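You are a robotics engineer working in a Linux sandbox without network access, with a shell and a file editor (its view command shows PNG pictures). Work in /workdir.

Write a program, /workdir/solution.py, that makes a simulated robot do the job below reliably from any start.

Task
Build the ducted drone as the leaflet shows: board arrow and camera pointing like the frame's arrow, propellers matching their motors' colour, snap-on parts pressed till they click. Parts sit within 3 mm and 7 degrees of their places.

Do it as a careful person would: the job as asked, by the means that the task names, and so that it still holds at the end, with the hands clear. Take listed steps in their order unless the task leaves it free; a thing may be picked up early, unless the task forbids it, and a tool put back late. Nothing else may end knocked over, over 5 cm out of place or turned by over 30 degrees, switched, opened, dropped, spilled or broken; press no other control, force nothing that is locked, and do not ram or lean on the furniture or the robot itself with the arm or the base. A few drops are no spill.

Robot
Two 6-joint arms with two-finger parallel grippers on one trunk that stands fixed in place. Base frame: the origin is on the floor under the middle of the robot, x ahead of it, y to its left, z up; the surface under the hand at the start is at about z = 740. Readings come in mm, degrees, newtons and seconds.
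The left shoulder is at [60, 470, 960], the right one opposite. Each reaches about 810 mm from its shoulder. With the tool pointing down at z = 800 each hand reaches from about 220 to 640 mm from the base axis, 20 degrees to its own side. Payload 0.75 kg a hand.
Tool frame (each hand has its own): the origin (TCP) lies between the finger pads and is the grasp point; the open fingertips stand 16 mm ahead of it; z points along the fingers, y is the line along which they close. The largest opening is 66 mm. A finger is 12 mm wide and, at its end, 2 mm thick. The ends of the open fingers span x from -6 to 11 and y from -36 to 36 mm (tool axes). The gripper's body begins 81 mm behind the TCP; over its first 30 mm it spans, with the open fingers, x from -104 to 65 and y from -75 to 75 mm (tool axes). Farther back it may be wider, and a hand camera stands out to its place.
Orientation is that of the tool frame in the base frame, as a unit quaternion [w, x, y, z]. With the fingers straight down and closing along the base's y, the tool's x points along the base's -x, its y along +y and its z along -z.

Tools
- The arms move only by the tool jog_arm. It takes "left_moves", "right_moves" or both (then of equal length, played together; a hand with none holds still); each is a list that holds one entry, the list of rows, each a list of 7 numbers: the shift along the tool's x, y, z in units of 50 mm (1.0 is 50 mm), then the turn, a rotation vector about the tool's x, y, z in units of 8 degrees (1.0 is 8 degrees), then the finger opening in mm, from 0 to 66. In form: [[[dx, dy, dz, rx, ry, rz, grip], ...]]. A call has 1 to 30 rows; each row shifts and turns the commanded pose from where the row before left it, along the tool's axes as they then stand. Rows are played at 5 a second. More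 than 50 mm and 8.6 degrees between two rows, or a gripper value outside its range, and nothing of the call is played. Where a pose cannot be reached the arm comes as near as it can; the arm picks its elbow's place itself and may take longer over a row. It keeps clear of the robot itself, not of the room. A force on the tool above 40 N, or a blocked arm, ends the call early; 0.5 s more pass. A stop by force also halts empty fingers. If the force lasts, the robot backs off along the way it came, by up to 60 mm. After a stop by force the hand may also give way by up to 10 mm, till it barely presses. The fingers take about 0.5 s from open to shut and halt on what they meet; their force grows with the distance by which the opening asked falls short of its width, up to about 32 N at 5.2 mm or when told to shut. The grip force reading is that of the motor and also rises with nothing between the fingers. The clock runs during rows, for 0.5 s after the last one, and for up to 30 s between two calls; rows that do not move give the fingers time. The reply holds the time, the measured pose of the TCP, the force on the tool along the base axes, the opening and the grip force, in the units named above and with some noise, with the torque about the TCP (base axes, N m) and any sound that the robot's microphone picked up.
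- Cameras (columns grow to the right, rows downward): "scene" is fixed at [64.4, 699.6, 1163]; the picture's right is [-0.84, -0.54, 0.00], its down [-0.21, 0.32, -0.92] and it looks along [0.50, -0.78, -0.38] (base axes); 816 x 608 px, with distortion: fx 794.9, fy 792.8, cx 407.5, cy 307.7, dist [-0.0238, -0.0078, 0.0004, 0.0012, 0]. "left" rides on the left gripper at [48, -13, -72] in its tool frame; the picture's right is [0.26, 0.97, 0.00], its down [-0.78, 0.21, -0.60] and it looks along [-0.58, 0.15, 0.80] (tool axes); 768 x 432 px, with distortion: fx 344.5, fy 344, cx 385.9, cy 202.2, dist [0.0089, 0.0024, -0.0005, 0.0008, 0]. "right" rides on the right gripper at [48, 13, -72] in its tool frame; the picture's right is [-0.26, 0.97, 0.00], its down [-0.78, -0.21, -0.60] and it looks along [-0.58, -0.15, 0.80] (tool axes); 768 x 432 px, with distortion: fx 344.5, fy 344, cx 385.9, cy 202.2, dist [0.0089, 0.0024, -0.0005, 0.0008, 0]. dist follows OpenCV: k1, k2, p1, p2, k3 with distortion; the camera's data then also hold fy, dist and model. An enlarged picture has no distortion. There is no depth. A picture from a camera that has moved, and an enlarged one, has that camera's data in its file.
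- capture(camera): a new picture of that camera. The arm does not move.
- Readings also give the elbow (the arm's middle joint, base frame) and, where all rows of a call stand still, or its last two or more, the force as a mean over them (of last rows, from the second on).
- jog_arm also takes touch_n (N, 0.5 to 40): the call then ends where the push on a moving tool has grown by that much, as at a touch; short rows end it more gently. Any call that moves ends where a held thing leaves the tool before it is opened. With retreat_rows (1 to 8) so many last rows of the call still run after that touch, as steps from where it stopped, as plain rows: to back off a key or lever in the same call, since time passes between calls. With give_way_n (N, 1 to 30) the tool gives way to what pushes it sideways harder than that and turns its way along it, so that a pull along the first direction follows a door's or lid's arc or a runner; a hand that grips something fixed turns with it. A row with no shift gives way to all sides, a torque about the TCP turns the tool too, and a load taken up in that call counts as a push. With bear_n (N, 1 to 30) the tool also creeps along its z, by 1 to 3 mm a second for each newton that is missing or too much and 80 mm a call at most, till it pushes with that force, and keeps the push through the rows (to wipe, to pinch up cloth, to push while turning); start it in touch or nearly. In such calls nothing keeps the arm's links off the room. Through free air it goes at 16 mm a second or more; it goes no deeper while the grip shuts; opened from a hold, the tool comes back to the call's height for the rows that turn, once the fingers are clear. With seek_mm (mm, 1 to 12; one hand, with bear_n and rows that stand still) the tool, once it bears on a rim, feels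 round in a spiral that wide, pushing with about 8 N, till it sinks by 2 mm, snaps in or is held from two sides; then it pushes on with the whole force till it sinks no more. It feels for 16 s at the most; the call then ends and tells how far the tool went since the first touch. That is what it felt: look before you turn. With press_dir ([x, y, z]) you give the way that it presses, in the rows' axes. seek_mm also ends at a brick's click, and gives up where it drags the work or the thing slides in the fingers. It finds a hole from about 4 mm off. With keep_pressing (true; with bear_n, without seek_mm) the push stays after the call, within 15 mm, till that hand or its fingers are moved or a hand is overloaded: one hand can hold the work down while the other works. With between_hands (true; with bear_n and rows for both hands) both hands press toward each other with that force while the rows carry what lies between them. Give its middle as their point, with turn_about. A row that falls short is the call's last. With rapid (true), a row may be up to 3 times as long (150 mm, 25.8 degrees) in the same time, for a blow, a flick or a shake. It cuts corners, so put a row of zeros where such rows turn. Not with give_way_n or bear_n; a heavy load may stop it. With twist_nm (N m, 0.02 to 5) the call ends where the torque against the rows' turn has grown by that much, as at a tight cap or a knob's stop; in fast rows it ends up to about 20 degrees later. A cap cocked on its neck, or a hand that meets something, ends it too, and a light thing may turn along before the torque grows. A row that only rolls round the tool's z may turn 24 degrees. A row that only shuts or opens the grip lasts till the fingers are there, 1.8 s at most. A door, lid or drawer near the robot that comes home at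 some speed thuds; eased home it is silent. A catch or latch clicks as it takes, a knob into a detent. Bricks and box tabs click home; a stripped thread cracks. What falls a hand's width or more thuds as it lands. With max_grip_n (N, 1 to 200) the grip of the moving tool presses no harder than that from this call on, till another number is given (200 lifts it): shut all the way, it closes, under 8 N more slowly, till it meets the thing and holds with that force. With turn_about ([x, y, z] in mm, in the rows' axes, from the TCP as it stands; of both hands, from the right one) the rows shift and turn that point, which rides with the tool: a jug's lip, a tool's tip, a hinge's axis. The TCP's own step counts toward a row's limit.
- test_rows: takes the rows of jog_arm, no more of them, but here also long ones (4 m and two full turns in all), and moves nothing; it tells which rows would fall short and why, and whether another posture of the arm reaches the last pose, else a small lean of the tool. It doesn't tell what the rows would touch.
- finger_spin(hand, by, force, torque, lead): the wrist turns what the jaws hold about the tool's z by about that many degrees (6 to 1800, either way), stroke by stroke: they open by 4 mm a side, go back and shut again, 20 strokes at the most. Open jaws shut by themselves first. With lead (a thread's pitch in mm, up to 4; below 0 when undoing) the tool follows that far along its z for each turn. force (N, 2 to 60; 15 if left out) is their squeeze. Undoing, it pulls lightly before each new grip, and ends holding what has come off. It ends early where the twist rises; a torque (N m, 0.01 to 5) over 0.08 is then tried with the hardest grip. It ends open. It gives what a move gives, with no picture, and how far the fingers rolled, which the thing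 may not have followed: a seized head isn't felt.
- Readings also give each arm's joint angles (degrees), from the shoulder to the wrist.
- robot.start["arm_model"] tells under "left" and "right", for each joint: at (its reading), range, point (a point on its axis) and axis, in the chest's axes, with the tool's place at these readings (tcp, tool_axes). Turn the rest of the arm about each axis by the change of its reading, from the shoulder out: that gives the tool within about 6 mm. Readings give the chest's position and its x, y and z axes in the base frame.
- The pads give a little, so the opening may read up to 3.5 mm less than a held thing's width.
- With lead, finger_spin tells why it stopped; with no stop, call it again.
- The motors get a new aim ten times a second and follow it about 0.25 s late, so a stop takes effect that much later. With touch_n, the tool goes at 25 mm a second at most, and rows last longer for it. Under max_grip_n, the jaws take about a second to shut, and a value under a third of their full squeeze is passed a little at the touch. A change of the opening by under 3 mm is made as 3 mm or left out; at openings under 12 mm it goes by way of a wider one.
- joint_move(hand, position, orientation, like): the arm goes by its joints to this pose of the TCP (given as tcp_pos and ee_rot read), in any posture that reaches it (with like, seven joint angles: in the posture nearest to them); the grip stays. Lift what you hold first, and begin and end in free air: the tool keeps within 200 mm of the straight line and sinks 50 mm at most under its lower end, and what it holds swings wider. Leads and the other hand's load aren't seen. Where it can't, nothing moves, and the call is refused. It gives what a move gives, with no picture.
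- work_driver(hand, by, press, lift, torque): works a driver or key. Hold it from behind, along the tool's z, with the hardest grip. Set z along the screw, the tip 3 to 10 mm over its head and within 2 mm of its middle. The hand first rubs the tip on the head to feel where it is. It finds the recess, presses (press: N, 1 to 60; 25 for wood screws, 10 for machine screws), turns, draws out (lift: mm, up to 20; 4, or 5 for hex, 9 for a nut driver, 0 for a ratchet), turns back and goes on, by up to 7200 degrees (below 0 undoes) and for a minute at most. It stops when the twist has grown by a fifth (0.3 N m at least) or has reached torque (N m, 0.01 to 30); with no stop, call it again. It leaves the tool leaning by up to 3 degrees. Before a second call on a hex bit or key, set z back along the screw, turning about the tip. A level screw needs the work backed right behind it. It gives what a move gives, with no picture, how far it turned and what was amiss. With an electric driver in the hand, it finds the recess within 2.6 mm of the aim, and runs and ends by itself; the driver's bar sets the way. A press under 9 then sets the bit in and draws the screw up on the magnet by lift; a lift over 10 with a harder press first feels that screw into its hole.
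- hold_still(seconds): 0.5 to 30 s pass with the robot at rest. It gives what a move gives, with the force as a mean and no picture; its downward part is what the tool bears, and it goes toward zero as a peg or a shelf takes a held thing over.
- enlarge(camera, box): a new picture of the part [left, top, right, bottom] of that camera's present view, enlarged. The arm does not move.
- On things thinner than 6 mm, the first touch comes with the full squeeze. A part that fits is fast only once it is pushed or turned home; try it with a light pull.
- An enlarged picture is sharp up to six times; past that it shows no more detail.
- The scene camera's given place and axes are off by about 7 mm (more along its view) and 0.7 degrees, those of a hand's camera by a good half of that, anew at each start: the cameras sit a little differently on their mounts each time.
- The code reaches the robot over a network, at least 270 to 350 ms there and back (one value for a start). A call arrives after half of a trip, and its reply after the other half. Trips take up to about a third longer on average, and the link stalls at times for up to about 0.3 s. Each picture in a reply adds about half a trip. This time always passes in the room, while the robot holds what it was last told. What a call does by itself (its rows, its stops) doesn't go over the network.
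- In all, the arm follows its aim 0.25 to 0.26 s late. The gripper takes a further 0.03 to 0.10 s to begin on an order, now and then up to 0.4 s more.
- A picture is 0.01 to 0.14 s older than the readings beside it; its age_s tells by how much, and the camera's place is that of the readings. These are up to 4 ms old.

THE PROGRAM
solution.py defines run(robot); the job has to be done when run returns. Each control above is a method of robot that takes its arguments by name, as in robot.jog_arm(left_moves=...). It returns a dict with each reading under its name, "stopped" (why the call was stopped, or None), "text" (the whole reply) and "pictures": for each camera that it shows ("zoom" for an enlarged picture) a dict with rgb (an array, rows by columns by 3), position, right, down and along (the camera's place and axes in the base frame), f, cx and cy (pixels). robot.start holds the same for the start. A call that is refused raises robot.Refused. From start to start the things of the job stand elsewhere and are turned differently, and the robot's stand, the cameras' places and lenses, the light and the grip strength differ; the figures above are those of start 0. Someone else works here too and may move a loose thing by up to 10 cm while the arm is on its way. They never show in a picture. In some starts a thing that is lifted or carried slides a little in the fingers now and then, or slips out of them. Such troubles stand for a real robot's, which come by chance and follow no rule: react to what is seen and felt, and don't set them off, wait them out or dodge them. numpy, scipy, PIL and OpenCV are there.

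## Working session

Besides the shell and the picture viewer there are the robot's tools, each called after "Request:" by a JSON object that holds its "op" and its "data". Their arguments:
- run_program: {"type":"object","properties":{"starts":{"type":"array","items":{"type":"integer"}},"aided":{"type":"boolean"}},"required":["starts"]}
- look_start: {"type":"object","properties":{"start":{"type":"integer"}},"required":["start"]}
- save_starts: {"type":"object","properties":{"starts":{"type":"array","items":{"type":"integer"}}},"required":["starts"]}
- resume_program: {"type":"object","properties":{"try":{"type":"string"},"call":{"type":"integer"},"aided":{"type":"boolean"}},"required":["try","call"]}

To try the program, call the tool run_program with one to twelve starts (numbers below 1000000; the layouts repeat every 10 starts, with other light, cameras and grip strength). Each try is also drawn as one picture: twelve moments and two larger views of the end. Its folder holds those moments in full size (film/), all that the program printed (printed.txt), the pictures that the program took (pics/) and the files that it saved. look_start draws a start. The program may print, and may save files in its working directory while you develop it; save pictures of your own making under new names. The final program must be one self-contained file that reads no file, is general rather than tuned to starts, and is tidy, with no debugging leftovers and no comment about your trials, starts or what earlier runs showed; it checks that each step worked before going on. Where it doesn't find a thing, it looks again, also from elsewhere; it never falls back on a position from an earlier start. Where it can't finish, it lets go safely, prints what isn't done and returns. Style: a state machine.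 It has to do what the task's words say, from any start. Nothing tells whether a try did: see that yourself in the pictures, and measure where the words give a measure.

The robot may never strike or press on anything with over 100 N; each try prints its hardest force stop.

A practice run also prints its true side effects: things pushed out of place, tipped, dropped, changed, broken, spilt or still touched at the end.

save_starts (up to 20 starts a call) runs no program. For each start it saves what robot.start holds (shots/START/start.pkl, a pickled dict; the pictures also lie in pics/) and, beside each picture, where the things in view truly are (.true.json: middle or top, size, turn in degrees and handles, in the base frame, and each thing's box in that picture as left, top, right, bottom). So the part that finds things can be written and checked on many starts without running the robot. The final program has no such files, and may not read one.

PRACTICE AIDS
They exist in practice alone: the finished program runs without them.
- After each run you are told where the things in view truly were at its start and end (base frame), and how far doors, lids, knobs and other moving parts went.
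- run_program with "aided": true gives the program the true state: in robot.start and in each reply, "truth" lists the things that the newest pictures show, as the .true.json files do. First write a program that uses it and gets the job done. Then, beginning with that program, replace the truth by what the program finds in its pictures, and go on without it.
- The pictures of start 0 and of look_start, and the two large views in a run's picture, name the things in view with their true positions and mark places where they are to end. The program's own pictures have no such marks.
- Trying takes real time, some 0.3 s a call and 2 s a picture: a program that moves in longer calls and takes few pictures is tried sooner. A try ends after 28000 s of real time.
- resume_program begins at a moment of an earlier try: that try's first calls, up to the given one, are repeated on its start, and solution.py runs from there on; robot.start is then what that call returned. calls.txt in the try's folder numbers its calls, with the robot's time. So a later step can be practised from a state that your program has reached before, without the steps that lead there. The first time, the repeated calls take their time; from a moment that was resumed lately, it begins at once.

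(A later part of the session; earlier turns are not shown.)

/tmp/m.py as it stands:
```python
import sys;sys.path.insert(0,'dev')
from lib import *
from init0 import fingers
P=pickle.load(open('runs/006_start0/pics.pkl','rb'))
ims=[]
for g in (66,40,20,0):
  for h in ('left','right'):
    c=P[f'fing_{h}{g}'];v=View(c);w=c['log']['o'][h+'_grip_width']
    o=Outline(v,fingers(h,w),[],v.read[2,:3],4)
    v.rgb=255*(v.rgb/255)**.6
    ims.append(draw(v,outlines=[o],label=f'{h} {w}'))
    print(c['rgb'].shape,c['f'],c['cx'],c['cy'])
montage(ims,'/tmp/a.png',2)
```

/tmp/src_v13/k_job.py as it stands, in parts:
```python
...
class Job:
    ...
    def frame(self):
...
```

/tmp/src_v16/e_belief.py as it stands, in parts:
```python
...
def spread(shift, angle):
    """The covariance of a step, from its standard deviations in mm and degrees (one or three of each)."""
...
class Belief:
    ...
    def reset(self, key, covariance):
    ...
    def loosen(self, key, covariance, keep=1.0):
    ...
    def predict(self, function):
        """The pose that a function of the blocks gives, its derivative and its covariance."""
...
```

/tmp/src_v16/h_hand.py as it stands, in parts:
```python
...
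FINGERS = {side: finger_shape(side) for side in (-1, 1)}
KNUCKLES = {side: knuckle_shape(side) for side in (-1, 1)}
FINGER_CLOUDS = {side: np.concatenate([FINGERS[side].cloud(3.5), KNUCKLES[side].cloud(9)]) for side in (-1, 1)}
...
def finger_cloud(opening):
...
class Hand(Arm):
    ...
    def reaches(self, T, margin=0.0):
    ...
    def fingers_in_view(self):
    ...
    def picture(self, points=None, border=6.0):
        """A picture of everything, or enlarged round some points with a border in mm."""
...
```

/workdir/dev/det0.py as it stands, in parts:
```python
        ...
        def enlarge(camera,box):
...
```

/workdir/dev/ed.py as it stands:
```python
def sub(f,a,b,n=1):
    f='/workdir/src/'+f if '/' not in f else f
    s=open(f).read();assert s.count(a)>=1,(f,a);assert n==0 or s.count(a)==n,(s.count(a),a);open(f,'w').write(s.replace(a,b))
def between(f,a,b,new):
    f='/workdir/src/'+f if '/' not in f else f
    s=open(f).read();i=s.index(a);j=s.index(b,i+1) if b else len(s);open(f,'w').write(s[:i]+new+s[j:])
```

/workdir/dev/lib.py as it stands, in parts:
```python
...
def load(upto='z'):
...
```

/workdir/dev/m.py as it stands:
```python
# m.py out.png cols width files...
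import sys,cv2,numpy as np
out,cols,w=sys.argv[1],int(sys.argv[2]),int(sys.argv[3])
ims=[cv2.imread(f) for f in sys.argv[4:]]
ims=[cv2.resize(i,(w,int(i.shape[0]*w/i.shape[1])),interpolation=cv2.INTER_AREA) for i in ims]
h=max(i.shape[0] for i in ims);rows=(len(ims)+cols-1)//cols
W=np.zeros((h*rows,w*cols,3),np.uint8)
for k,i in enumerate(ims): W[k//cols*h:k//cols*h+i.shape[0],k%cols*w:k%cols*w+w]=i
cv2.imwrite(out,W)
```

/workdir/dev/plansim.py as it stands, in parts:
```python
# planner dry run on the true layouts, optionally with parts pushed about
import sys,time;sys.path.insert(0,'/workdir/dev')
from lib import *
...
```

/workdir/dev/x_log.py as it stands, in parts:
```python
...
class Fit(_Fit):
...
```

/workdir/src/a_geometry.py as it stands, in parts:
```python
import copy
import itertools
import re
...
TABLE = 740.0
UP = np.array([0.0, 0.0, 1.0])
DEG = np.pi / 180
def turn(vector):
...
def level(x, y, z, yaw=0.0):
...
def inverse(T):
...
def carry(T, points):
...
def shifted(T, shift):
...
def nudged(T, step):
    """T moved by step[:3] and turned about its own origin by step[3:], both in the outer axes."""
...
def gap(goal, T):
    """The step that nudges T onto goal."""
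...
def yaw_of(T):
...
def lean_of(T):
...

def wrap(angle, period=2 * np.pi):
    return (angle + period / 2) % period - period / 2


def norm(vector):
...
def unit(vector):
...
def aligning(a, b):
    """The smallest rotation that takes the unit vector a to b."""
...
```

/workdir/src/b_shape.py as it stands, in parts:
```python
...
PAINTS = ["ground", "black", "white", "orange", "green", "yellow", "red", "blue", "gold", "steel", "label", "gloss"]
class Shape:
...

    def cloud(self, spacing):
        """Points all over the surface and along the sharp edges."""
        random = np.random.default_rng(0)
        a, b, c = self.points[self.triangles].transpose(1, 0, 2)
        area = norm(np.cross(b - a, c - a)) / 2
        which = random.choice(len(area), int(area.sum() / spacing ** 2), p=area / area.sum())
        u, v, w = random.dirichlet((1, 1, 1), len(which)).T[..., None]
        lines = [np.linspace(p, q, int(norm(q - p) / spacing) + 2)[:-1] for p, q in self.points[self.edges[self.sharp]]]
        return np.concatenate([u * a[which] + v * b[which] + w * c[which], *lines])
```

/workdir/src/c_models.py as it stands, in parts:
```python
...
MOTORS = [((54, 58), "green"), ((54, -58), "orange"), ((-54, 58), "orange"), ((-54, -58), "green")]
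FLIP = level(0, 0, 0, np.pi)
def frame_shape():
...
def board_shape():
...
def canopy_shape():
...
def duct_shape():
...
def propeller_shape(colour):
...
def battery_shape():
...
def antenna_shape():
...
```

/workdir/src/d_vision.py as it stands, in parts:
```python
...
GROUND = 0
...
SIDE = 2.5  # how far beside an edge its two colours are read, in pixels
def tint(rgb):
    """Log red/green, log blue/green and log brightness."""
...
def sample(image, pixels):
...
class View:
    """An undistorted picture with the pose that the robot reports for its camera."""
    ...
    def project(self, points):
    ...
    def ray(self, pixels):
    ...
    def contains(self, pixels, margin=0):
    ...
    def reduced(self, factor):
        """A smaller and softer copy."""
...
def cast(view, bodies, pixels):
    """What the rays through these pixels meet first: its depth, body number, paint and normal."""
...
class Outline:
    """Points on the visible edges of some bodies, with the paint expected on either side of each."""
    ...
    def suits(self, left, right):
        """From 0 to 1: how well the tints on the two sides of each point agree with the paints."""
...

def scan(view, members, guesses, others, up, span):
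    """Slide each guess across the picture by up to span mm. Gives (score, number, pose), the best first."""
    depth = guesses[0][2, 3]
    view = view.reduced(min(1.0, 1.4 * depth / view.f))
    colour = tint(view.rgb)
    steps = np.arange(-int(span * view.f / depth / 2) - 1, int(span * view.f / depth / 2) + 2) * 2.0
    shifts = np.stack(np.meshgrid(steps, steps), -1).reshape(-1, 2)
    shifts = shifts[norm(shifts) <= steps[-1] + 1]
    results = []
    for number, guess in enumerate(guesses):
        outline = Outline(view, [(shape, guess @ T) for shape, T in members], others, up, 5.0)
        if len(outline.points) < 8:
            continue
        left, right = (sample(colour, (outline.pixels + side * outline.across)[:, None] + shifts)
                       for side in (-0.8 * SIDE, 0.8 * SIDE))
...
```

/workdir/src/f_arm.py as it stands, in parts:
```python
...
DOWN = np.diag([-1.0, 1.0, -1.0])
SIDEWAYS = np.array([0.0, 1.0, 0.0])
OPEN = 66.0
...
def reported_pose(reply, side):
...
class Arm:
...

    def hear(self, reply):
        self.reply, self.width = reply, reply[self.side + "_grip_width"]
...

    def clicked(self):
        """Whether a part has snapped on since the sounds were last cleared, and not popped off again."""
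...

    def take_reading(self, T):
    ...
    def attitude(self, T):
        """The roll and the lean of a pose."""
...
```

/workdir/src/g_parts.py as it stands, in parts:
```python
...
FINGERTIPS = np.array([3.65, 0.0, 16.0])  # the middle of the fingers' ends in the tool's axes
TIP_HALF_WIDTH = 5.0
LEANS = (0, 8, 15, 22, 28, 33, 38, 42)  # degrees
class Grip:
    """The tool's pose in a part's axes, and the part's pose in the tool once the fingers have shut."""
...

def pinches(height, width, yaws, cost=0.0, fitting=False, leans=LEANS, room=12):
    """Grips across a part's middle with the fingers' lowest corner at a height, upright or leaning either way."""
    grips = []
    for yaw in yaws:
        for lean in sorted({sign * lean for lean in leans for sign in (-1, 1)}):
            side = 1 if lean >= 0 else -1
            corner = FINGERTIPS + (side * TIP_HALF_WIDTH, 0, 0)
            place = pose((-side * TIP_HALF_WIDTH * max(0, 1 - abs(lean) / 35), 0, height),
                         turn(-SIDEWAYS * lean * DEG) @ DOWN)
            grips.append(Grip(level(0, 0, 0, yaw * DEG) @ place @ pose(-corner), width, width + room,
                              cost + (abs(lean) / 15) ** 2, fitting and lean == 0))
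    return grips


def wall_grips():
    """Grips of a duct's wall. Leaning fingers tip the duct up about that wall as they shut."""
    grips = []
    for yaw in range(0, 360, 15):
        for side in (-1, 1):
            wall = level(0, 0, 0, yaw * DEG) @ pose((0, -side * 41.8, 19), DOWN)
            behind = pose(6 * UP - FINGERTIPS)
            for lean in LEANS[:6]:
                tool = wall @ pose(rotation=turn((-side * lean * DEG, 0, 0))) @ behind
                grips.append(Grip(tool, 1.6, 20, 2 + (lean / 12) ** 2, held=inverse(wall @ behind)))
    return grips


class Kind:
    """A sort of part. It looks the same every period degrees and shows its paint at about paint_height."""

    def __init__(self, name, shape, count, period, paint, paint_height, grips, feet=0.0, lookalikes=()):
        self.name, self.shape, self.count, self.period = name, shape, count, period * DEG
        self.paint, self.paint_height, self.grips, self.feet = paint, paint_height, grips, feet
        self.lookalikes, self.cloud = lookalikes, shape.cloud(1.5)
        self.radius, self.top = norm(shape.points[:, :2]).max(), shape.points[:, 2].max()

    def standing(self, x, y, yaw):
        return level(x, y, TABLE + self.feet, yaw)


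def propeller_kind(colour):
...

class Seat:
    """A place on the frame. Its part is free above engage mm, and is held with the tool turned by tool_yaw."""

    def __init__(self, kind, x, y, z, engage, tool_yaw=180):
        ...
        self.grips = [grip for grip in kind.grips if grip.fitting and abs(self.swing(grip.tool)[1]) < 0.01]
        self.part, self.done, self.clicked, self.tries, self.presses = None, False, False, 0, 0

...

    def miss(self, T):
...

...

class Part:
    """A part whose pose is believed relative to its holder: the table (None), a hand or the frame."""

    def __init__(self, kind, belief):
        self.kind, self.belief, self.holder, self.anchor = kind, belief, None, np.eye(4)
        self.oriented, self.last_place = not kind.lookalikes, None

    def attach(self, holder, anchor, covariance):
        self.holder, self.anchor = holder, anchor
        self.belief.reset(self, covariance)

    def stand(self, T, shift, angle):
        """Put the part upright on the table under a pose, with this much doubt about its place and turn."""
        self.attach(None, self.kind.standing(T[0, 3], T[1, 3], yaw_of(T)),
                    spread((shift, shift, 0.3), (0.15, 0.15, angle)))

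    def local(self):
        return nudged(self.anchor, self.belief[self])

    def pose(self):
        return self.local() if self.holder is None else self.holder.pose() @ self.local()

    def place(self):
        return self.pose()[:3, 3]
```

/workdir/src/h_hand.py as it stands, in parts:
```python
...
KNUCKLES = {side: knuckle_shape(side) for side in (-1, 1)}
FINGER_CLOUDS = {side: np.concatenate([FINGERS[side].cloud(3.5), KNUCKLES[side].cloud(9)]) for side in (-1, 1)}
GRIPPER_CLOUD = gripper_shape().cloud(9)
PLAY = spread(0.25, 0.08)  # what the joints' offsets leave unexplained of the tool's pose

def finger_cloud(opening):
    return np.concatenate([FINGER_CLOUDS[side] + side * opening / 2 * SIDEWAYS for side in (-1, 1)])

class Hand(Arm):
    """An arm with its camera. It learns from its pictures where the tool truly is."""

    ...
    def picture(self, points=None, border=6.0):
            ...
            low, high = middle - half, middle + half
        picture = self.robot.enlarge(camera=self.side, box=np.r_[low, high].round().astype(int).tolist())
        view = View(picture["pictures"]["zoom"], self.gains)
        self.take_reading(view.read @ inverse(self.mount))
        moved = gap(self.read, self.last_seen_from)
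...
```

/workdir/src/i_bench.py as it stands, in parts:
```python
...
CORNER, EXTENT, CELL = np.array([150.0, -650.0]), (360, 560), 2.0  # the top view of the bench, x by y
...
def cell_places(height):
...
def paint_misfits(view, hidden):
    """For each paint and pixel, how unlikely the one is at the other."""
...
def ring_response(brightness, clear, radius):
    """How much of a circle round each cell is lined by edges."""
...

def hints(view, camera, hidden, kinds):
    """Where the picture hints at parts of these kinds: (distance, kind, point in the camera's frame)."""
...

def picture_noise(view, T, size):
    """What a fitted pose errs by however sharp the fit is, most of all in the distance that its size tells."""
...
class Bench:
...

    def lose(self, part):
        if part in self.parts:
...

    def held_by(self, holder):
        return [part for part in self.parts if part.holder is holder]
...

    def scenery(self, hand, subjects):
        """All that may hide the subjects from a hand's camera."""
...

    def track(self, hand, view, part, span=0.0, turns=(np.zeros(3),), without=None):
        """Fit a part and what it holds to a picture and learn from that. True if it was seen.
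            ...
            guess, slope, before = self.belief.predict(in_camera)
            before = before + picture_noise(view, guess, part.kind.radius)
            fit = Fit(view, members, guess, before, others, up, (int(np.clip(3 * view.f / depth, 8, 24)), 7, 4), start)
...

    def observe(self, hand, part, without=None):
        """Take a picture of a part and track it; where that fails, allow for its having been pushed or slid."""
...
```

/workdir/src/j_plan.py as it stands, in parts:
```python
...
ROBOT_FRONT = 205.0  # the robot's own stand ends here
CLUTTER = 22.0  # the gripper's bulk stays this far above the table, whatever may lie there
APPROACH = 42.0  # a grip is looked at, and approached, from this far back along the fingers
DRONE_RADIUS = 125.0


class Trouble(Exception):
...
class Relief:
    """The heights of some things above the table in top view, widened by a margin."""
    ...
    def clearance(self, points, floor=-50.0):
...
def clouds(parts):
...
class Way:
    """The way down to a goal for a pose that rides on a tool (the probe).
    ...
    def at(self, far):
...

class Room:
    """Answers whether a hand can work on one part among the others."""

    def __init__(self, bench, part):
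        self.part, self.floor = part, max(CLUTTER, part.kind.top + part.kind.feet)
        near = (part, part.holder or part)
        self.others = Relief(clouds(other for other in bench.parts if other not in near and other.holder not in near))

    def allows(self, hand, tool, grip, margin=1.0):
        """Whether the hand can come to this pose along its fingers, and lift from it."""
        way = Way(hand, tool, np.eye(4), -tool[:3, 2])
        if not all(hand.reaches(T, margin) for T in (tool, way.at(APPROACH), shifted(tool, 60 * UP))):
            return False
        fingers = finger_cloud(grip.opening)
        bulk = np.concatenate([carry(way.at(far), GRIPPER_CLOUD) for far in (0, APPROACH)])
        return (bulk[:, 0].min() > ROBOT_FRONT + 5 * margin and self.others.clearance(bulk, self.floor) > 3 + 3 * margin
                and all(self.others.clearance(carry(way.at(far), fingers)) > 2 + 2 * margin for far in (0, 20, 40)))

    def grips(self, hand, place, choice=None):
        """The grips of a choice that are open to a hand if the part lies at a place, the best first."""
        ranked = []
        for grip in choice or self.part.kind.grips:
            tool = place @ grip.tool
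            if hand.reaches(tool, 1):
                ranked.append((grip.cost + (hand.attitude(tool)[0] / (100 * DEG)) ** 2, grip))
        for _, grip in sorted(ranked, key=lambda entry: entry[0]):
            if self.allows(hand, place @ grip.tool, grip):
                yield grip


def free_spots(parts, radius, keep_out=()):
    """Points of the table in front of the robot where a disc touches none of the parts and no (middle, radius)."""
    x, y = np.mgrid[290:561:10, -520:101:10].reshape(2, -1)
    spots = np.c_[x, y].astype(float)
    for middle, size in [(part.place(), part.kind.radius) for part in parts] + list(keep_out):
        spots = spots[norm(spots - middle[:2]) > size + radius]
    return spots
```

```bash
cd /workdir; rm -rf /tmp/src_v17; cp -r src /tmp/src_v17; cat > /tmp/e1.py <<'EOF'
import sys;sys.path.insert(0,'/workdir/dev')
from ed import *
# ---- shapes
sub('b_shape.py','''    def cloud(self, spacing):''','''    def outside(self, points):
        """How far points are from a convex shape, or below zero how deep in it."""
        offsets = (self.normals * self.points[self.triangles[:, 0]]).sum(1)
        return (points @ self.normals.T - offsets).max(1)

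    def cloud(self, spacing):''')
sub('a_geometry.py','''def wrap(angle''','''def tool_lean(T):
    return np.pi - lean_of(T)


def wrap(angle''')
# ---- scan
between('d_vision.py','def scan(',None,'''def scan(view, members, guesses, others, up, span, density=1.4, known=()):
    """Slide each guess across the picture by up to span mm. Gives (score, number, pose), the best first.

    The picture is reduced to density pixels per mm. Edges that the known bodies account for count little.
    """
    depth = max(guesses[0][2, 3], 40)
    view = view.reduced(min(1.0, density * depth / view.f))
    colour, fresh = tint(view.rgb), np.ones(view.rgb.shape[:2], np.float32)
    for x, y in Outline(view, known, others, up, 1.5).pixels.round().astype(int) if known else ():
        fresh[y - 1:y + 2, x - 1:x + 2] = 0.25
    steps = np.arange(-int(span * view.f / depth / 2) - 1, int(span * view.f / depth / 2) + 2) * 2.0
    shifts = np.stack(np.meshgrid(steps, steps), -1).reshape(-1, 2)
    shifts = shifts[norm(shifts) <= steps[-1] + 1]
    results = []
    for number, guess in enumerate(guesses):
        outline = Outline(view, [(shape, guess @ T) for shape, T in members], others, up, 5.0)
        if len(outline.points) < 8:
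            continue
        pixels = outline.pixels[:, None] + shifts
        left, right = (sample(colour, pixels + side * SIDE * outline.across[:, None]) for side in (-0.8, 0.8))
        contrast = ((right - left) ** 2).sum(-1)
        merit = contrast / (contrast + 0.12 ** 2) * outline.suits(left, right) * sample(fresh, pixels)
        score = merit.sum(0) / (len(left) + 5)
        best = np.argmax(score * (1 - 0.15 * (norm(shifts) / steps[-1]) ** 2))
        middle = view.project(guess[:3, 3])
        swing = aligning(unit(view.ray(middle)), unit(view.ray(middle + shifts[best])))
        results.append((score[best], number, pose(swing @ guess[:3, 3], guess[:3, :3])))
    return sorted(results, key=lambda result: -result[0])
''')
# ---- arm
between('f_arm.py','    def hear(self','    def clicked(','''    def listen(self, reply):
        for line in reply.get("text", "").splitlines():
            if line.startswith("heard"):
                self.sounds += [word for word in re.findall("[a-z]+", line) if word in ("snap", "pop")]

    def hear(self, reply):
        self.reply, self.width = reply, reply[self.side + "_grip_width"]
        self.listen(reply)
        self.take_reading(reported_pose(reply, self.side))

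''')
# ---- hand
between('h_hand.py','class Hand(Arm)','    """An arm with its camera','''def finger_gap(points, opening):
    """How near points in the tool's axes come to the fingers' ends."""
    folded = np.c_[points[:, 0], np.abs(points[:, 1]) - opening / 2, points[:, 2]]
    return FINGERS[1].outside(folded[points[:, 2] > -30]).min(initial=99.0)


class Hand(Arm):
''')
sub('h_hand.py','''        picture = self.robot.enlarge(camera=self.side, box=np.r_[low, high].round().astype(int).tolist())
        view = View(picture["pictures"]["zoom"], self.gains)
''','''        reply = self.robot.enlarge(camera=self.side, box=np.r_[low, high].round().astype(int).tolist())
        self.listen(reply)
        view = View(reply["pictures"]["zoom"], self.gains)
''')
between('h_hand.py','FINGER_CLOUDS =','GRIPPER_CLOUD','')
between('h_hand.py','def finger_cloud(','def finger_gap','''def spread_apart(clouds, opening):
    return np.concatenate([clouds[side] + side * opening / 2 * SIDEWAYS for side in (-1, 1)])


''')
sub('h_hand.py','GRIPPER_CLOUD =','''FINGER_CLOUDS = {side: FINGERS[side].cloud(3.5) for side in (-1, 1)}
KNUCKLE_CLOUDS = {side: KNUCKLES[side].cloud(9) for side in (-1, 1)}
GRIPPER_CLOUD =''')
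# ---- parts
between('g_parts.py','def pinches(','class Seat:','''def pinches(height, width, yaws, cost=0.0, fitting=False, leans=LEANS, room=12):
    """Grips across a part's middle with the fingers' lowest corner at a height, upright or leaning either way."""
    grips = []
    for yaw in yaws:
        for lean in sorted({sign * lean for lean in leans for sign in (-1, 1)}):
            side = 1 if lean >= 0 else -1
            corner = FINGERTIPS + (side * TIP_HALF_WIDTH, 0, 0)
            place = pose((-side * TIP_HALF_WIDTH * max(0, 1 - abs(lean) / 35), 0, height),
                         turn(-SIDEWAYS * lean * DEG) @ DOWN)
            tool = level(0, 0, 0, yaw * DEG) @ place @ pose(-corner)
            grips.append(Grip(tool, width, width + room, cost, fitting and lean == 0))
    return grips


def wall_grips():
    """Grips of a duct's wall from above. Leaning fingers tip the duct up about that wall as they shut."""
    grips = []
    for yaw in range(0, 360, 15):
        for side in (-1, 1):
            wall = level(0, 0, 0, yaw * DEG) @ pose((0, -side * 41.8, 19), DOWN)
            behind = pose(6 * UP - FINGERTIPS)
            for lean in LEANS[:6]:
                tool = wall @ pose(rotation=turn((-side * lean * DEG, 0, 0))) @ behind
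                grips.append(Grip(tool, 1.6, 20, 2 + (lean / 15) ** 2, held=inverse(wall @ behind)))
    return grips


def all_round(site, width, depths, cost=6.0, room=12):
    """Grips along the y axis of a pose on a part, from every side, with the fingertips so far past its origin."""
    return [Grip(site @ pose(rotation=turn(SIDEWAYS * pitch * DEG)) @ flip @ pose(depth * UP - FINGERTIPS),
                 width, min(width + room, OPEN), cost - 0.2 * depth)
            for pitch in np.arange(0, 360, 7.5) for flip in (np.eye(4), FLIP) for depth in depths]


def sites(x, y, z, yaws):
    """Poses at a point of a part that is turned through some angles, each with a level y axis."""
    return [level(0, 0, 0, yaw * DEG) @ pose((x, y, z)) for yaw in yaws]


def upright_site(x, z):
    return pose((x, 0, z), aligning(SIDEWAYS, UP))


def frame_grips():
    grips = pinches(-1.2, 47.5, (0, 180)) + pinches(4.8, 37.7, (90, 270), cost=1)
    for (x, y), _ in MOTORS:
        grips += all_round(level(x, y, 16, np.arctan2(y, x) + np.pi / 2), 17.2, (3,), cost=12)
    return grips


def board_grips():
    grips = pinches(3.2, 16.2, (0, 180), fitting=True) + all_round(pose((0, 0, 8)), 16.2, (1, 3))
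    return grips + [grip for site in sites(0, 0, 1, (0, 90)) for grip in all_round(site, 34, (2, 5), cost=7)]


def canopy_grips():
    grips = pinches(11, 43, (0, 180), fitting=True, room=16) + all_round(pose((0, 0, 13)), 43, (-6, 0, 4))
    return grips + all_round(level(5.8, 0, 12.7, np.pi / 2), 54.3, (0, 3), cost=8)


def duct_grips():
    grips = pinches(2.2, 27.1, (0, 90, 180, 270), fitting=True, leans=(0,), room=10) + wall_grips()
    return grips + [grip for site in sites(0, 41.8, 13, range(0, 360, 30)) for grip in all_round(site, 1.6, (-3, 2), room=18)]


def propeller_grips():
    grips = pinches(5.3, 12.9, (90, 270), fitting=True) + pinches(5.3, 12.9, (72, 108, 252, 288), cost=0.7)
    grips += pinches(6.3, 12.9, range(0, 360, 15), cost=4, leans=LEANS[2:])
    grips += [grip for site in sites(0, 0, 10, range(0, 180, 15)) for grip in all_round(site, 12.9, (0, 2))]
    grips += [grip for site in sites(0, 0, 5, (60, 90, 120)) for grip in all_round(site, 12.9, (1, 3), cost=7)]
    return grips + all_round(upright_site(0, 8), 16, (2,), cost=9)


def battery_grips():
    grips = pinches(7.5, 18.5, (0, 180), fitting=True) + all_round(level(0, 0, 9, np.pi / 2), 57.7, (0, 3))
    for x in (0, -18, 18):
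        for site in (pose((x, 0, 9)), upright_site(x, 9)):
            grips += all_round(site, 18.3, (-2, 2), cost=6 + abs(x) / 9)
    return grips


def antenna_grips():
    grips = pinches(32.5, 16, range(0, 360, 15), fitting=True, room=18)
    for z, width, cost in ((38, 16, 6), (6, 14, 8)):
        for site in sites(0, 0, z, range(0, 180, 15)):
            grips += all_round(site, width, (1.5, 3.5), cost, room=14)
    return grips + all_round(upright_site(0, 22.8), 45.5, (2,), cost=12)


class Kind:
    """A sort of part. It looks the same every period degrees and shows its paint at about paint_height.

    Let go with a lean of up to steady degrees, it comes to stand.
    """

    def __init__(self, name, shape, count, period, paint, paint_height, grips, steady, feet=0.0, lookalikes=()):
        self.name, self.shape, self.count, self.period = name, shape, count, period * DEG
        self.paint, self.paint_height, self.grips, self.steady = paint, paint_height, grips, steady * DEG
        self.feet, self.lookalikes, self.cloud = feet, lookalikes, shape.cloud(1.5)
        self.radius, self.top = norm(shape.points[:, :2]).max(), shape.points[:, 2].max()
        self.size, self.middle = max(self.radius, self.top / 2), UP * self.top / 2

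    def standing(self, x, y, yaw):
        return level(x, y, TABLE + self.feet, yaw)

    def resting(self, x, y, rotation):
        """Its pose where it touches the table in an attitude."""
        return pose((x, y, TABLE + self.feet - (self.shape.points @ rotation[2]).min()), rotation)

    def yaws(self, stride):
        """Turns about its own axis that move its rim by about stride mm from one to the next."""
        count = round(self.period / min(30 * DEG, stride / self.radius))
        return np.linspace(0, self.period, max(1, count), endpoint=False)

    def attitudes(self):
        """Rotations in which it might lie after a fall. The wide frame cannot tip far."""
        leans = [0, 15] if self.radius > 80 else np.linspace(0, 180, 9 if self.period else 13)
        return [turn(UP * bearing) @ turn(SIDEWAYS * lean * DEG) @ turn(UP * (yaw - bearing))
                for lean in leans for yaw in self.yaws(14)
                for bearing in np.linspace(0, 2 * np.pi, max(1, round(2 * max(len(leans) - 2, 7) * np.sin(lean * DEG))), False)]


FRAME = Kind("frame", frame_shape(), 1, 360, "black", 5, frame_grips(), 30, feet=3.0, lookalikes=(90, 180, 270))
BOARD = Kind("flight board", board_shape(), 1, 360, "blue", 5, board_grips(), 35, lookalikes=(90, 180, 270))
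CANOPY = Kind("canopy", canopy_shape(), 1, 360, "yellow", 18, canopy_grips(), 28, lookalikes=(180,))
DUCT = Kind("duct", duct_shape(), 4, 90, "white", 24, duct_grips(), 40)
PROPELLERS = {colour: Kind(colour + " propeller", propeller_shape(colour), 2, 180, colour, 5, propeller_grips(), 15)
              for colour in ("orange", "green")}
BATTERY = Kind("battery", battery_shape(), 1, 180, "black", 12, battery_grips(), 22)
ANTENNA = Kind("antenna", antenna_shape(), 1, 0, "red", 39, antenna_grips(), 0)
KINDS = [FRAME, DUCT, BOARD, CANOPY, BATTERY, *PROPELLERS.values(), ANTENNA]


''')
sub('g_parts.py','self.part, self.done, self.clicked, self.tries, self.presses = None, False, False, 0, 0','self.part, self.clicked, self.presses = None, False, 0')
between('g_parts.py','class Part:',None,'''class Part:
    """A part whose pose is believed relative to its holder: the table (None), a hand or the frame."""

    def __init__(self, kind, belief):
        self.kind, self.belief, self.holder, self.anchor, self.standing = kind, belief, None, np.eye(4), False
        self.oriented, self.last_place, self.fallen, self.failed_grips = not kind.lookalikes, None, False, []

    def attach(self, holder, anchor, covariance):
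        self.holder, self.anchor, self.standing = holder, anchor, False
        self.belief.reset(self, covariance)

    def stand(self, T, shift=25, angle=10):
        """Put the part upright on the table under a pose, with this much doubt about its place and turn."""
        self.attach(None, self.kind.standing(T[0, 3], T[1, 3], yaw_of(T)),
                    spread((shift, shift, 0.3), (0.15, 0.15, angle)))
        self.standing = True

    def doubt(self, shift, angle):
        """Allow for the part's having moved by about so many mm and degrees, in the ways that it can."""
        if self.standing:
            self.belief.loosen(self, spread((shift, shift, 0), (0, 0, angle)))
        elif isinstance(self.holder, Arm):
            self.belief.loosen(self, spread((shift, shift / 8, shift), (angle / 3, angle, angle / 3)))
        else:
            self.belief.loosen(self, spread((shift, shift, shift / 2), (angle / 2, angle / 2, angle)))

    def local(self):
        return nudged(self.anchor, self.belief[self])

    def pose(self):
        return self.local() if self.holder is None else self.holder.pose() @ self.local()

    def place(self):
        return self.pose()[:3, 3]

    def middle(self):
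        return carry(self.pose(), self.kind.middle)
''')
EOF
python3 /tmp/e1.py; cat > /tmp/t1.py <<'EOF'
import os,time;os.environ['UPTO']='h'
import sys;sys.path.insert(0,'/workdir/dev')
t=time.time()
from lib import *
print(time.time()-t)
for k in KINDS:
    ok=[];
    for g in k.grips:
        a=min(finger_gap(carry(inverse(g.tool@pose(-far*UP)),k.cloud),g.opening) for far in (0,8,16))
        b=finger_gap(carry(g.held,k.cloud),g.width+2)
        ok.append((g.cost,a,b,tool_lean(inverse(g.held))/DEG))
    ok=np.array(ok);pr=ok[:,0]<4.5 if k is not DUCT else np.arange(len(ok))<4+24*12
    print(k.name,len(k.grips),len(k.attitudes()),'proven open',np.percentile(ok[pr,1],[0,10,50]),'shut',np.percentile(ok[pr,2],[0,10,50]),'rescue ok',((ok[~pr,1]>1.2)&(ok[~pr,2]>0)).mean().round(2))
EOF
python3 /tmp/t1.py
```

```text
0.9712338447570801
frame 444 210 proven open [0.83 0.91 2.52] shut [0.83 0.87 0.89] rescue ok 0.19
duct 2596 360 proven open [2.92 3.06 4.74] shut [0.54 0.57 0.61] rescue ok 0.17
flight board 606 864 proven open [1.09 1.12 1.19] shut [0.77 0.77 0.78] rescue ok 0.75
canopy 510 1080 proven open [7.27 7.27 7.27] shut [0.91 0.91 0.92] rescue ok 0.8
battery 1374 504 proven open [5.44 5.44 5.44] shut [0.9  0.9  0.91] rescue ok 1.0
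orange propeller 3354 648 proven open [-0.4   0.26  4.03] shut [0.12 0.45 1.02] rescue ok 0.39
green propeller 3354 648 proven open [-0.36  0.27  4.03] shut [0.12 0.45 1.03] rescue ok 0.39
antenna 5064 170 proven open [8.13 8.13 8.16] shut [0.92 0.92 0.94] rescue ok 1.0
```

```bash
cd /workdir; cat > /tmp/e2.py <<'EOF'
import sys;sys.path.insert(0,'/workdir/dev')
from ed import *
sub('g_parts.py','''    return grips + [grip for site in sites(0, 41.8, 13, range(0, 360, 30)) for grip in all_round(site, 1.6, (-3, 2), room=18)]
''','''    walls = sites(0, 41.8, 20, range(0, 360, 20)) + sites(0, 41.8, 6, range(0, 360, 30))
    return grips + [grip for site in walls for grip in all_round(site, 3, (0, 4), room=16)]
''')
between('i_bench.py','def hints(','def picture_noise','''def hints(view, camera, paints, hidden, part):
    """Points of the camera's frame where the picture hints at a part, the likeliest first."""
    kind = part.kind
    points = carry(inverse(camera), cell_places(kind.paint_height))
    pixels = view.project(points)
    clear = view.contains(pixels) & (points[..., 2] > 60) & (sample(np.float32(hidden), pixels) == 0)
    responses = []
    if kind is DUCT:
        inner = cv2.erode(np.float32(clear), np.ones((3, 3)))
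        responses.append(ring_response(sample(tint(view.rgb)[..., 2], pixels), inner, kind.radius - 1) - 0.2)
    if kind is not DUCT or part.fallen:
        painted = sample(np.float32(paints == PAINTS.index(kind.paint)), pixels) * clear
        responses.append(cv2.GaussianBlur(painted, (0, 0), kind.radius * 0.42 / CELL) - (0.04 if part.fallen else 0.14))
    found = []
    for response in responses:
        peaks = (response >= cv2.dilate(response, np.ones((13, 13)))) & (response > 0) & (norm(points) < 520)
        found += list(points[peaks][np.argsort(-response[peaks])[:kind.count + 5]])
    origin = carry(inverse(camera), part.last_place) if part.fallen and part.last_place is not None else 0
    return sorted(found, key=lambda point: norm(point - origin))


''')
between('i_bench.py','    def lose(self','    def held_by','''    def lose(self, part, fallen=False):
        if part in self.parts:
            T = part.pose()
            part.last_place = np.r_[T[:2, 3], TABLE + part.kind.paint_height]
            part.oriented, part.fallen, part.failed_grips = not part.kind.lookalikes, fallen, []
            part.stand(T)
            self.parts.remove(part)
            self.lost.append(part)

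    def find(self, part):
        self.lost.remove(part)
        self.parts.append(part)

''')
between('i_bench.py','    def scenery(','    def track(','''    def bodies(self, hand, point, reach, without=()):
        """The known parts within reach of a point, in the frame of a hand's camera."""
        world = inverse(hand.camera())
        return [(part.kind.shape, world @ part.pose()) for part in self.parts
                if part not in without and norm(part.place() - point) < reach]

    def scenery(self, hand, subjects):
        """All that may hide the subjects from a hand's camera."""
        return hand.fingers_in_view() + self.bodies(hand, subjects[0].place(), 200, subjects)

''')
sub('i_bench.py','picture_noise(view, guess, part.kind.radius)','picture_noise(view, guess, part.kind.size)')
between('i_bench.py','    def observe(',None,'''    def uncertainty(self, hand, part):
        """By about how many mm a part may be off from where a hand expects it."""
        return np.sqrt(np.linalg.eigvalsh(self.belief.predict(lambda: inverse(hand.camera()) @ part.pose())[2][:3, :3])[-1])

    def observe(self, hand, part, without=None, wide=False):
        """Take a picture of a part and track it; where that fails, allow for its having been pushed or slid."""
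        points = part.kind.shape.points
        if not wide and self.track(hand, hand.picture(carry(part.pose(), points)), part, without=without):
            return True
        if part.holder is hand:
            axis, span = SIDEWAYS, 8
        else:
            axis, span = UP, min(16 + 2 * self.uncertainty(hand, part), 45)
        part.doubt(span / 2, 8)
        view = hand.picture(carry(part.pose(), points), border=span + 4)
        return self.track(hand, view, part, span, np.outer([0, -10, 10, -20, 20, -30, 30, -40, 40], axis) * DEG, without)

    def orient(self, hand, part):
        """Of the turns in which a part has much the same outline, take the one whose paints are seen, if one is clear."""
        view = hand.picture(carry(part.pose(), part.kind.shape.points))
        pixels = np.mgrid[0:view.width:3, 0:view.height:3].reshape(2, -1).T
        misfits = paint_misfits(view, np.zeros(view.rgb.shape[:2], bool))[:, pixels[:, 1], pixels[:, 0]]
        misfits = np.minimum(misfits - misfits.min(0), 8) / 8
        group, members = self.group(part)
        place, others = inverse(hand.camera()) @ part.pose(), self.scenery(hand, group)
        turns = [level(0, 0, 0, angle * DEG) for angle in (0, *part.kind.lookalikes)]
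        paints = [cast(view, [(shape, place @ swing @ T) for shape, T in members] + others, pixels)[2] for swing in turns]
        areas = np.take_along_axis(misfits, np.array(paints), 0).sum(1) * (3 * place[2, 3] / view.f) ** 2
        print("   votes", part.kind.name, areas - areas.min())
        best, second = np.argsort(areas)[:2]
        if best:
            part.anchor = part.anchor @ turns[best]
            part.doubt(2, 4)
        part.oriented = areas[second] - areas[best] > 12

    def unexplained(self, hand, view):
        """The paints of a picture apart from those of the known parts, and where the hand and its load hide it."""
        hidden, world = np.zeros(view.rgb.shape[:2], np.uint8), inverse(hand.camera())
        for shape, T in hand.fingers_in_view() + [(part.kind.shape, world @ part.pose()) for part in self.held_by(hand)]:
            hull = cv2.convexHull(np.clip(view.project(carry(T, shape.points)), -3e4, 3e4).astype(np.int32))
            cv2.fillConvexPoly(hidden, hull, 1)
        hidden = cv2.dilate(hidden, np.ones((9, 9))) > 0
        paints = np.where(hidden, GROUND, paint_misfits(view, hidden)[:PAINTS.index("gold")].argmin(0))
        rows, columns = np.mgrid[0:view.height:2, 0:view.width:2]
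        known = hand.fingers_in_view() + self.bodies(hand, hand.camera()[:3, 3], 520)
        expected = cast(view, known, np.c_[columns.ravel(), rows.ravel()])[2].reshape(rows.shape)
        expected = np.where(expected == PAINTS.index("gloss"), PAINTS.index("black"), expected)
        for paint in np.unique(expected):
            mask = cv2.resize(cv2.dilate(np.uint8(expected == paint), np.ones((3, 3))), paints.shape[::-1])
            paints[(paints == paint) & (mask > 0)] = GROUND
        return paints, hidden

    def discover(self, hand):
        """Look for the missing parts in a hand's present view. Gives a fallen one's possible poses, if any are seen."""
        for part in self.held_by(None):
            seen = carry(inverse(hand.camera()), part.place())
            if hand.lens.contains(hand.lens.project(seen), 20) and 60 < seen[2] and self.uncertainty(hand, part) > 6:
                self.observe(hand, part, wide=True)
        view = hand.picture()
        paints, hidden = self.unexplained(hand, view)
        for part in list(self.lost):
            points = hints(view, hand.camera(), paints, hidden, part)
            if part.fallen:
                suspects = self.suspect(hand, part, points)
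                if suspects:
                    return part, suspects
            elif any(self.examine(hand, view, part, point) for point in points):
                self.find(part)
        return None

    def taken(self, part, T):
        """Whether another part of the same kind is known to stand where a part would be at a pose."""
        return any(norm(other.place() - T[:3, 3]) < (1.2 * part.kind.radius if part.kind is DUCT else 16)
                   for other in self.parts if other.kind is part.kind)

    def examine(self, hand, view, part, point):
        """Try a standing part where a ray of the picture hints at one. True if a closer look agrees."""
        camera, kind = hand.camera(), part.kind
        part.stand(pose(on_level(camera, point, TABLE + kind.paint_height)))
        if self.taken(part, part.pose()):
            return False
        world, yaws = inverse(camera), kind.yaws(9)
        guesses = [world @ kind.standing(*part.place()[:2], yaw) for yaw in yaws]
        group, members = self.group(part)
        results = scan(view, members, guesses, self.scenery(hand, group), world[:3, 2], 6 + 0.3 * kind.radius)
        if not results or results[0][0] < 0.25:
            return False
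        part.stand(pose(on_level(camera, results[0][2][:3, 3], TABLE + kind.feet)))
        if self.taken(part, part.pose()):
            return False
        close = hand.picture(carry(part.pose(), kind.shape.points), border=14)
        return self.track(hand, close, part, 10, yaws[:, None] * UP) and not self.taken(part, part.pose())

    def suspect(self, hand, part, points):
        """The poses in which a fallen part might lie at the first hint that yields any: (quality, pose), the best first."""
        kind, camera = part.kind, hand.camera()
        world, (group, members) = inverse(camera), self.group(part)
        span = 8 + 0.6 * kind.radius
        for point in points[:4]:
            spot = on_level(camera, point, TABLE + 20)
            box = spot + (1.4 * kind.size + span) * np.r_[np.eye(3)[:2], -np.eye(3)[:2]]
            view, known = hand.picture(box), self.bodies(hand, spot, 200, group)
            crowded = any(norm(other.place() - spot) < other.kind.radius + kind.size + 15 for other in self.parts)
            guesses = []
            for rotation, lift in itertools.product(kind.attitudes(), (4, 24) if crowded else (0,)):
                mark = rotation[:, 2] * kind.paint_height
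                place = on_level(camera, point, kind.resting(0, 0, rotation)[2, 3] + mark[2] + lift) - mark
                guesses.append(world @ pose(place, rotation))
            results = scan(view, members, guesses, hand.fingers_in_view(), world[:3, 2], span, 6.5 / np.sqrt(kind.size), known)
            fits = [self.try_pose(hand, view, part, camera @ T, spread(12, 15)) for _, _, T in results[:24]]
            suspects = []
            for quality, T in sorted(fits, key=lambda fit: -fit[0]):
                if quality > 0.3 and not any(kind.alike(T, other) for _, other in suspects):
                    suspects.append((quality, T))
            if suspects and suspects[0][0] > 0.36:
                return suspects[:6]
        return []

    def try_pose(self, hand, view, part, T, doubt, span=0.0):
        """Fit a part to a picture from a pose and learn nothing. Gives a quality, 0 where it cannot rest, and the pose."""
        camera, (group, members) = hand.camera(), self.group(part)
        guess, up = inverse(camera) @ T, camera[2, :3]
        others = hand.fingers_in_view() + self.bodies(hand, T[:3, 3], 150, group)
        start = (scan(view, members, [guess], others, up, span) if span else []) or [(0, 0, guess)]
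        reach = int(np.clip(4 * view.f / max(guess[2, 3], 40), 8, 28))
        fit = Fit(view, members, guess, doubt, others, up, (reach, reach // 2 + 2, 7, 4), start[0][2])
        T = camera @ fit.pose
        beneath = Relief(clouds(other for other in self.parts if other not in group and other.holder is not hand), 6)
        cloud = carry(T, part.kind.cloud)
        rests = cloud[:, 2].min() > TABLE - 6 and beneath.clearance(cloud, 0) < 7 + part.kind.feet
        doubled = any(part.kind.alike(T, other.pose(), 12) for other in self.parts if other.kind is part.kind)
        length = fit.count * 3 * guess[2, 3] / view.f
        return fit.quality * length / (length + 25) * (rests and not doubled), T

    def confirm(self, hand, part, suspects):
        """Look at a fallen part's possible poses from another side, and take the best if that fits here too."""
        kind = part.kind
        view = hand.picture(np.concatenate([carry(T, kind.shape.points) for _, T in suspects[:3]]), border=14)
        trials = [(first, *self.try_pose(hand, view, part, T, spread(6, 6), 12)) for first, T in suspects]
        first, second, T = max(trials, key=lambda trial: trial[0] + trial[1])
        if second < 0.33 or first + second < 0.76:
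            return
        if lean_of(T) < 5 * DEG and abs(T[2, 3] - TABLE - kind.feet) < 3:
            part.stand(T)
        else:
            part.attach(None, T, spread(10, 6))
        if self.track(hand, view, part):
            self.find(part)


def on_level(camera, point, z):
    """Where a camera's ray through a point of its own frame meets a height."""
    ray = camera[:3, :3] @ point
    return camera[:3, 3] + ray * (z - camera[2, 3]) / min(ray[2], -1e-6)
''')
sub('g_parts.py','''    def yaws(self, stride):''','''    def alike(self, A, B, within=4.0):
        """Whether two poses of it come to much the same."""
        step = inverse(A) @ B
        swing = abs(wrap(yaw_of(step), self.period)) if self.period and self is not DUCT else 0
        return norm(carry(step, self.middle) - self.middle) < within and max(lean_of(step), swing) < 15 * DEG

    def yaws(self, stride):''')
# ---- plan
between('j_plan.py','class Room:','def free_spots','''class Room:
    """Answers whether a hand can work on one part among the others."""

    def __init__(self, bench, part):
        group, _ = bench.group(part)
        self.part, self.floor = part, max(CLUTTER, part.kind.top + part.kind.feet) if part.standing else 2.0
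        self.own = carry(inverse(part.pose()), np.concatenate(clouds(group)))
        others = clouds(other for other in bench.parts if other not in group)
        self.relief, self.points = Relief(others), np.concatenate([np.zeros((0, 3)), *others])

    def slack(self, hand, tool, grip, margin=1.0):
        """By how many mm the fingers pass the other parts on their way to this pose; below 0 if they cannot get there."""
        way = Way(hand, tool, np.eye(4), -tool[:3, 2])
        if not all(hand.reaches(T, margin) for T in (tool, way.at(APPROACH), shifted(tool, 60 * UP))):
            return -1.0
        bulk = np.concatenate([carry(way.at(far), GRIPPER_CLOUD) for far in (0, APPROACH)])
        knuckles = carry(tool, spread_apart(KNUCKLE_CLOUDS, grip.opening))
        if (bulk[:, 0].min() < ROBOT_FRONT + 5 * margin or self.relief.clearance(bulk, self.floor) < 3 + 3 * margin
                or self.relief.clearance(knuckles, 0) < 2 * margin
                or carry(tool, spread_apart(FINGER_CLOUDS, grip.opening))[:, 2].min() < TABLE + margin):
            return -1.0
        near = self.points[norm(self.points - tool[:3, 3]) < 90]
        stages = [(0, grip.width), (0, (grip.width + grip.opening) / 2)] + [(far, grip.opening) for far in (0, 10, 22, 36)]
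        return min(finger_gap(carry(inverse(way.at(far)), near), opening) for far, opening in stages)

    def allows(self, hand, tool, grip, margin=1.0):
        return self.slack(hand, tool, grip, margin) > 1.2 * margin - 0.3

    def suits(self, grip):
        """Whether the fingers get round the part itself and shut on nothing but the place meant."""
        return (finger_gap(carry(grip.held, self.own), grip.width + 2) > 0
                and all(finger_gap(carry(inverse(grip.tool), self.own) + far * UP, grip.opening) > 0.7 for far in (0, 8, 16)))

    def cost(self, hand, place, grip):
        """How awkward a grip is: to take, to stand the part up with, and for having failed before."""
        tool = place @ grip.tool
        if tool_lean(tool) > STEEPEST or not hand.reaches(tool, 1):
            return np.inf
        later = max(tool_lean(inverse(grip.held)) - self.part.kind.steady * (lean_of(place) > 5 * DEG), 0)
        failures = sum(norm(gap(grip.tool, other.tool) * [1, 1, 1, 25, 25, 25]) < 12 for other in self.part.failed_grips)
        return (grip.cost + (tool_lean(tool) ** 2 + later ** 2) / (21 * DEG) ** 2 + 3 * failures
                + (hand.attitude(tool)[0] / (100 * DEG)) ** 2)

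    def grips(self, hand, place, choice=None, least=0.9):
        """The grips of a choice that are open to a hand if the part lies at a place, the best first."""
        choice = choice or self.part.kind.grips
        queue = [(self.cost(hand, place, grip), number, False) for number, grip in enumerate(choice)]
        heapq.heapify(queue)
        while queue and queue[0][0] < np.inf:
            cost, number, measured = heapq.heappop(queue)
            grip = choice[number]
            if measured:
                yield grip
            elif self.suits(grip):
                slack = self.slack(hand, place @ grip.tool, grip)
                if slack > least:
                    heapq.heappush(queue, (cost + 1.5 * max(ROOMY - slack, 0), number, True))


''')
sub('j_plan.py','DRONE_RADIUS = 125.0','DRONE_RADIUS = 125.0\nROOMY = 5.0  # fingers that pass other things by so much pass them with ease\nSTEEPEST = 53 * DEG  # the tool leans no farther')
sub('a_geometry.py','import itertools','import heapq\nimport itertools')
EOF
python3 /tmp/e2.py; python3 /tmp/t1.py | grep duct
```

```text
duct 6052 360 proven open [2.92 3.06 4.74] shut [0.54 0.57 0.61] rescue ok 0.22
```

```bash
cd /workdir; python3 - <<'EOF'
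import json
for s in range(10):
    T=json.load(open(f'shots/{s}/pics/000_scene.true.json'))['things']
    print(s,[(t['name'][:10],t['centre'],t.get('size'),t.get('yaw')) for t in T if 'leaf' in t['name'] or 'stand' in t['name'] or 'manual' in t['name']])
print(sorted({t['name'] for s in range(20) for t in json.load(open(f'shots/{s}/pics/000_scene.true.json'))['things']}))
print(T[0])
EOF
python3 dev/m.py /tmp/a.png 4 400 $(for i in 1 2 3 4 5 6 7 8; do echo shots/$i/pics/000_scene.png; done)
```

```text
0 []
1 []
2 []
3 []
4 []
5 []
6 []
7 []
8 []
9 []
['camera canopy', 'clip-in battery', 'ducted drone frame', 'flight board', 'propeller duct', 'push-on propeller', 'spacer', 'thumb nut', 'video antenna']
{'name': 'ducted drone frame', 'centre': [568.0, -104.0, 756.0], 'size': [144.0, 136.0, 32.0], 'yaw': -106.0, 'tilt': 0, 'foot_top_z': [740.0, 772.0], 'box': [357, 331, 468, 382]}
```

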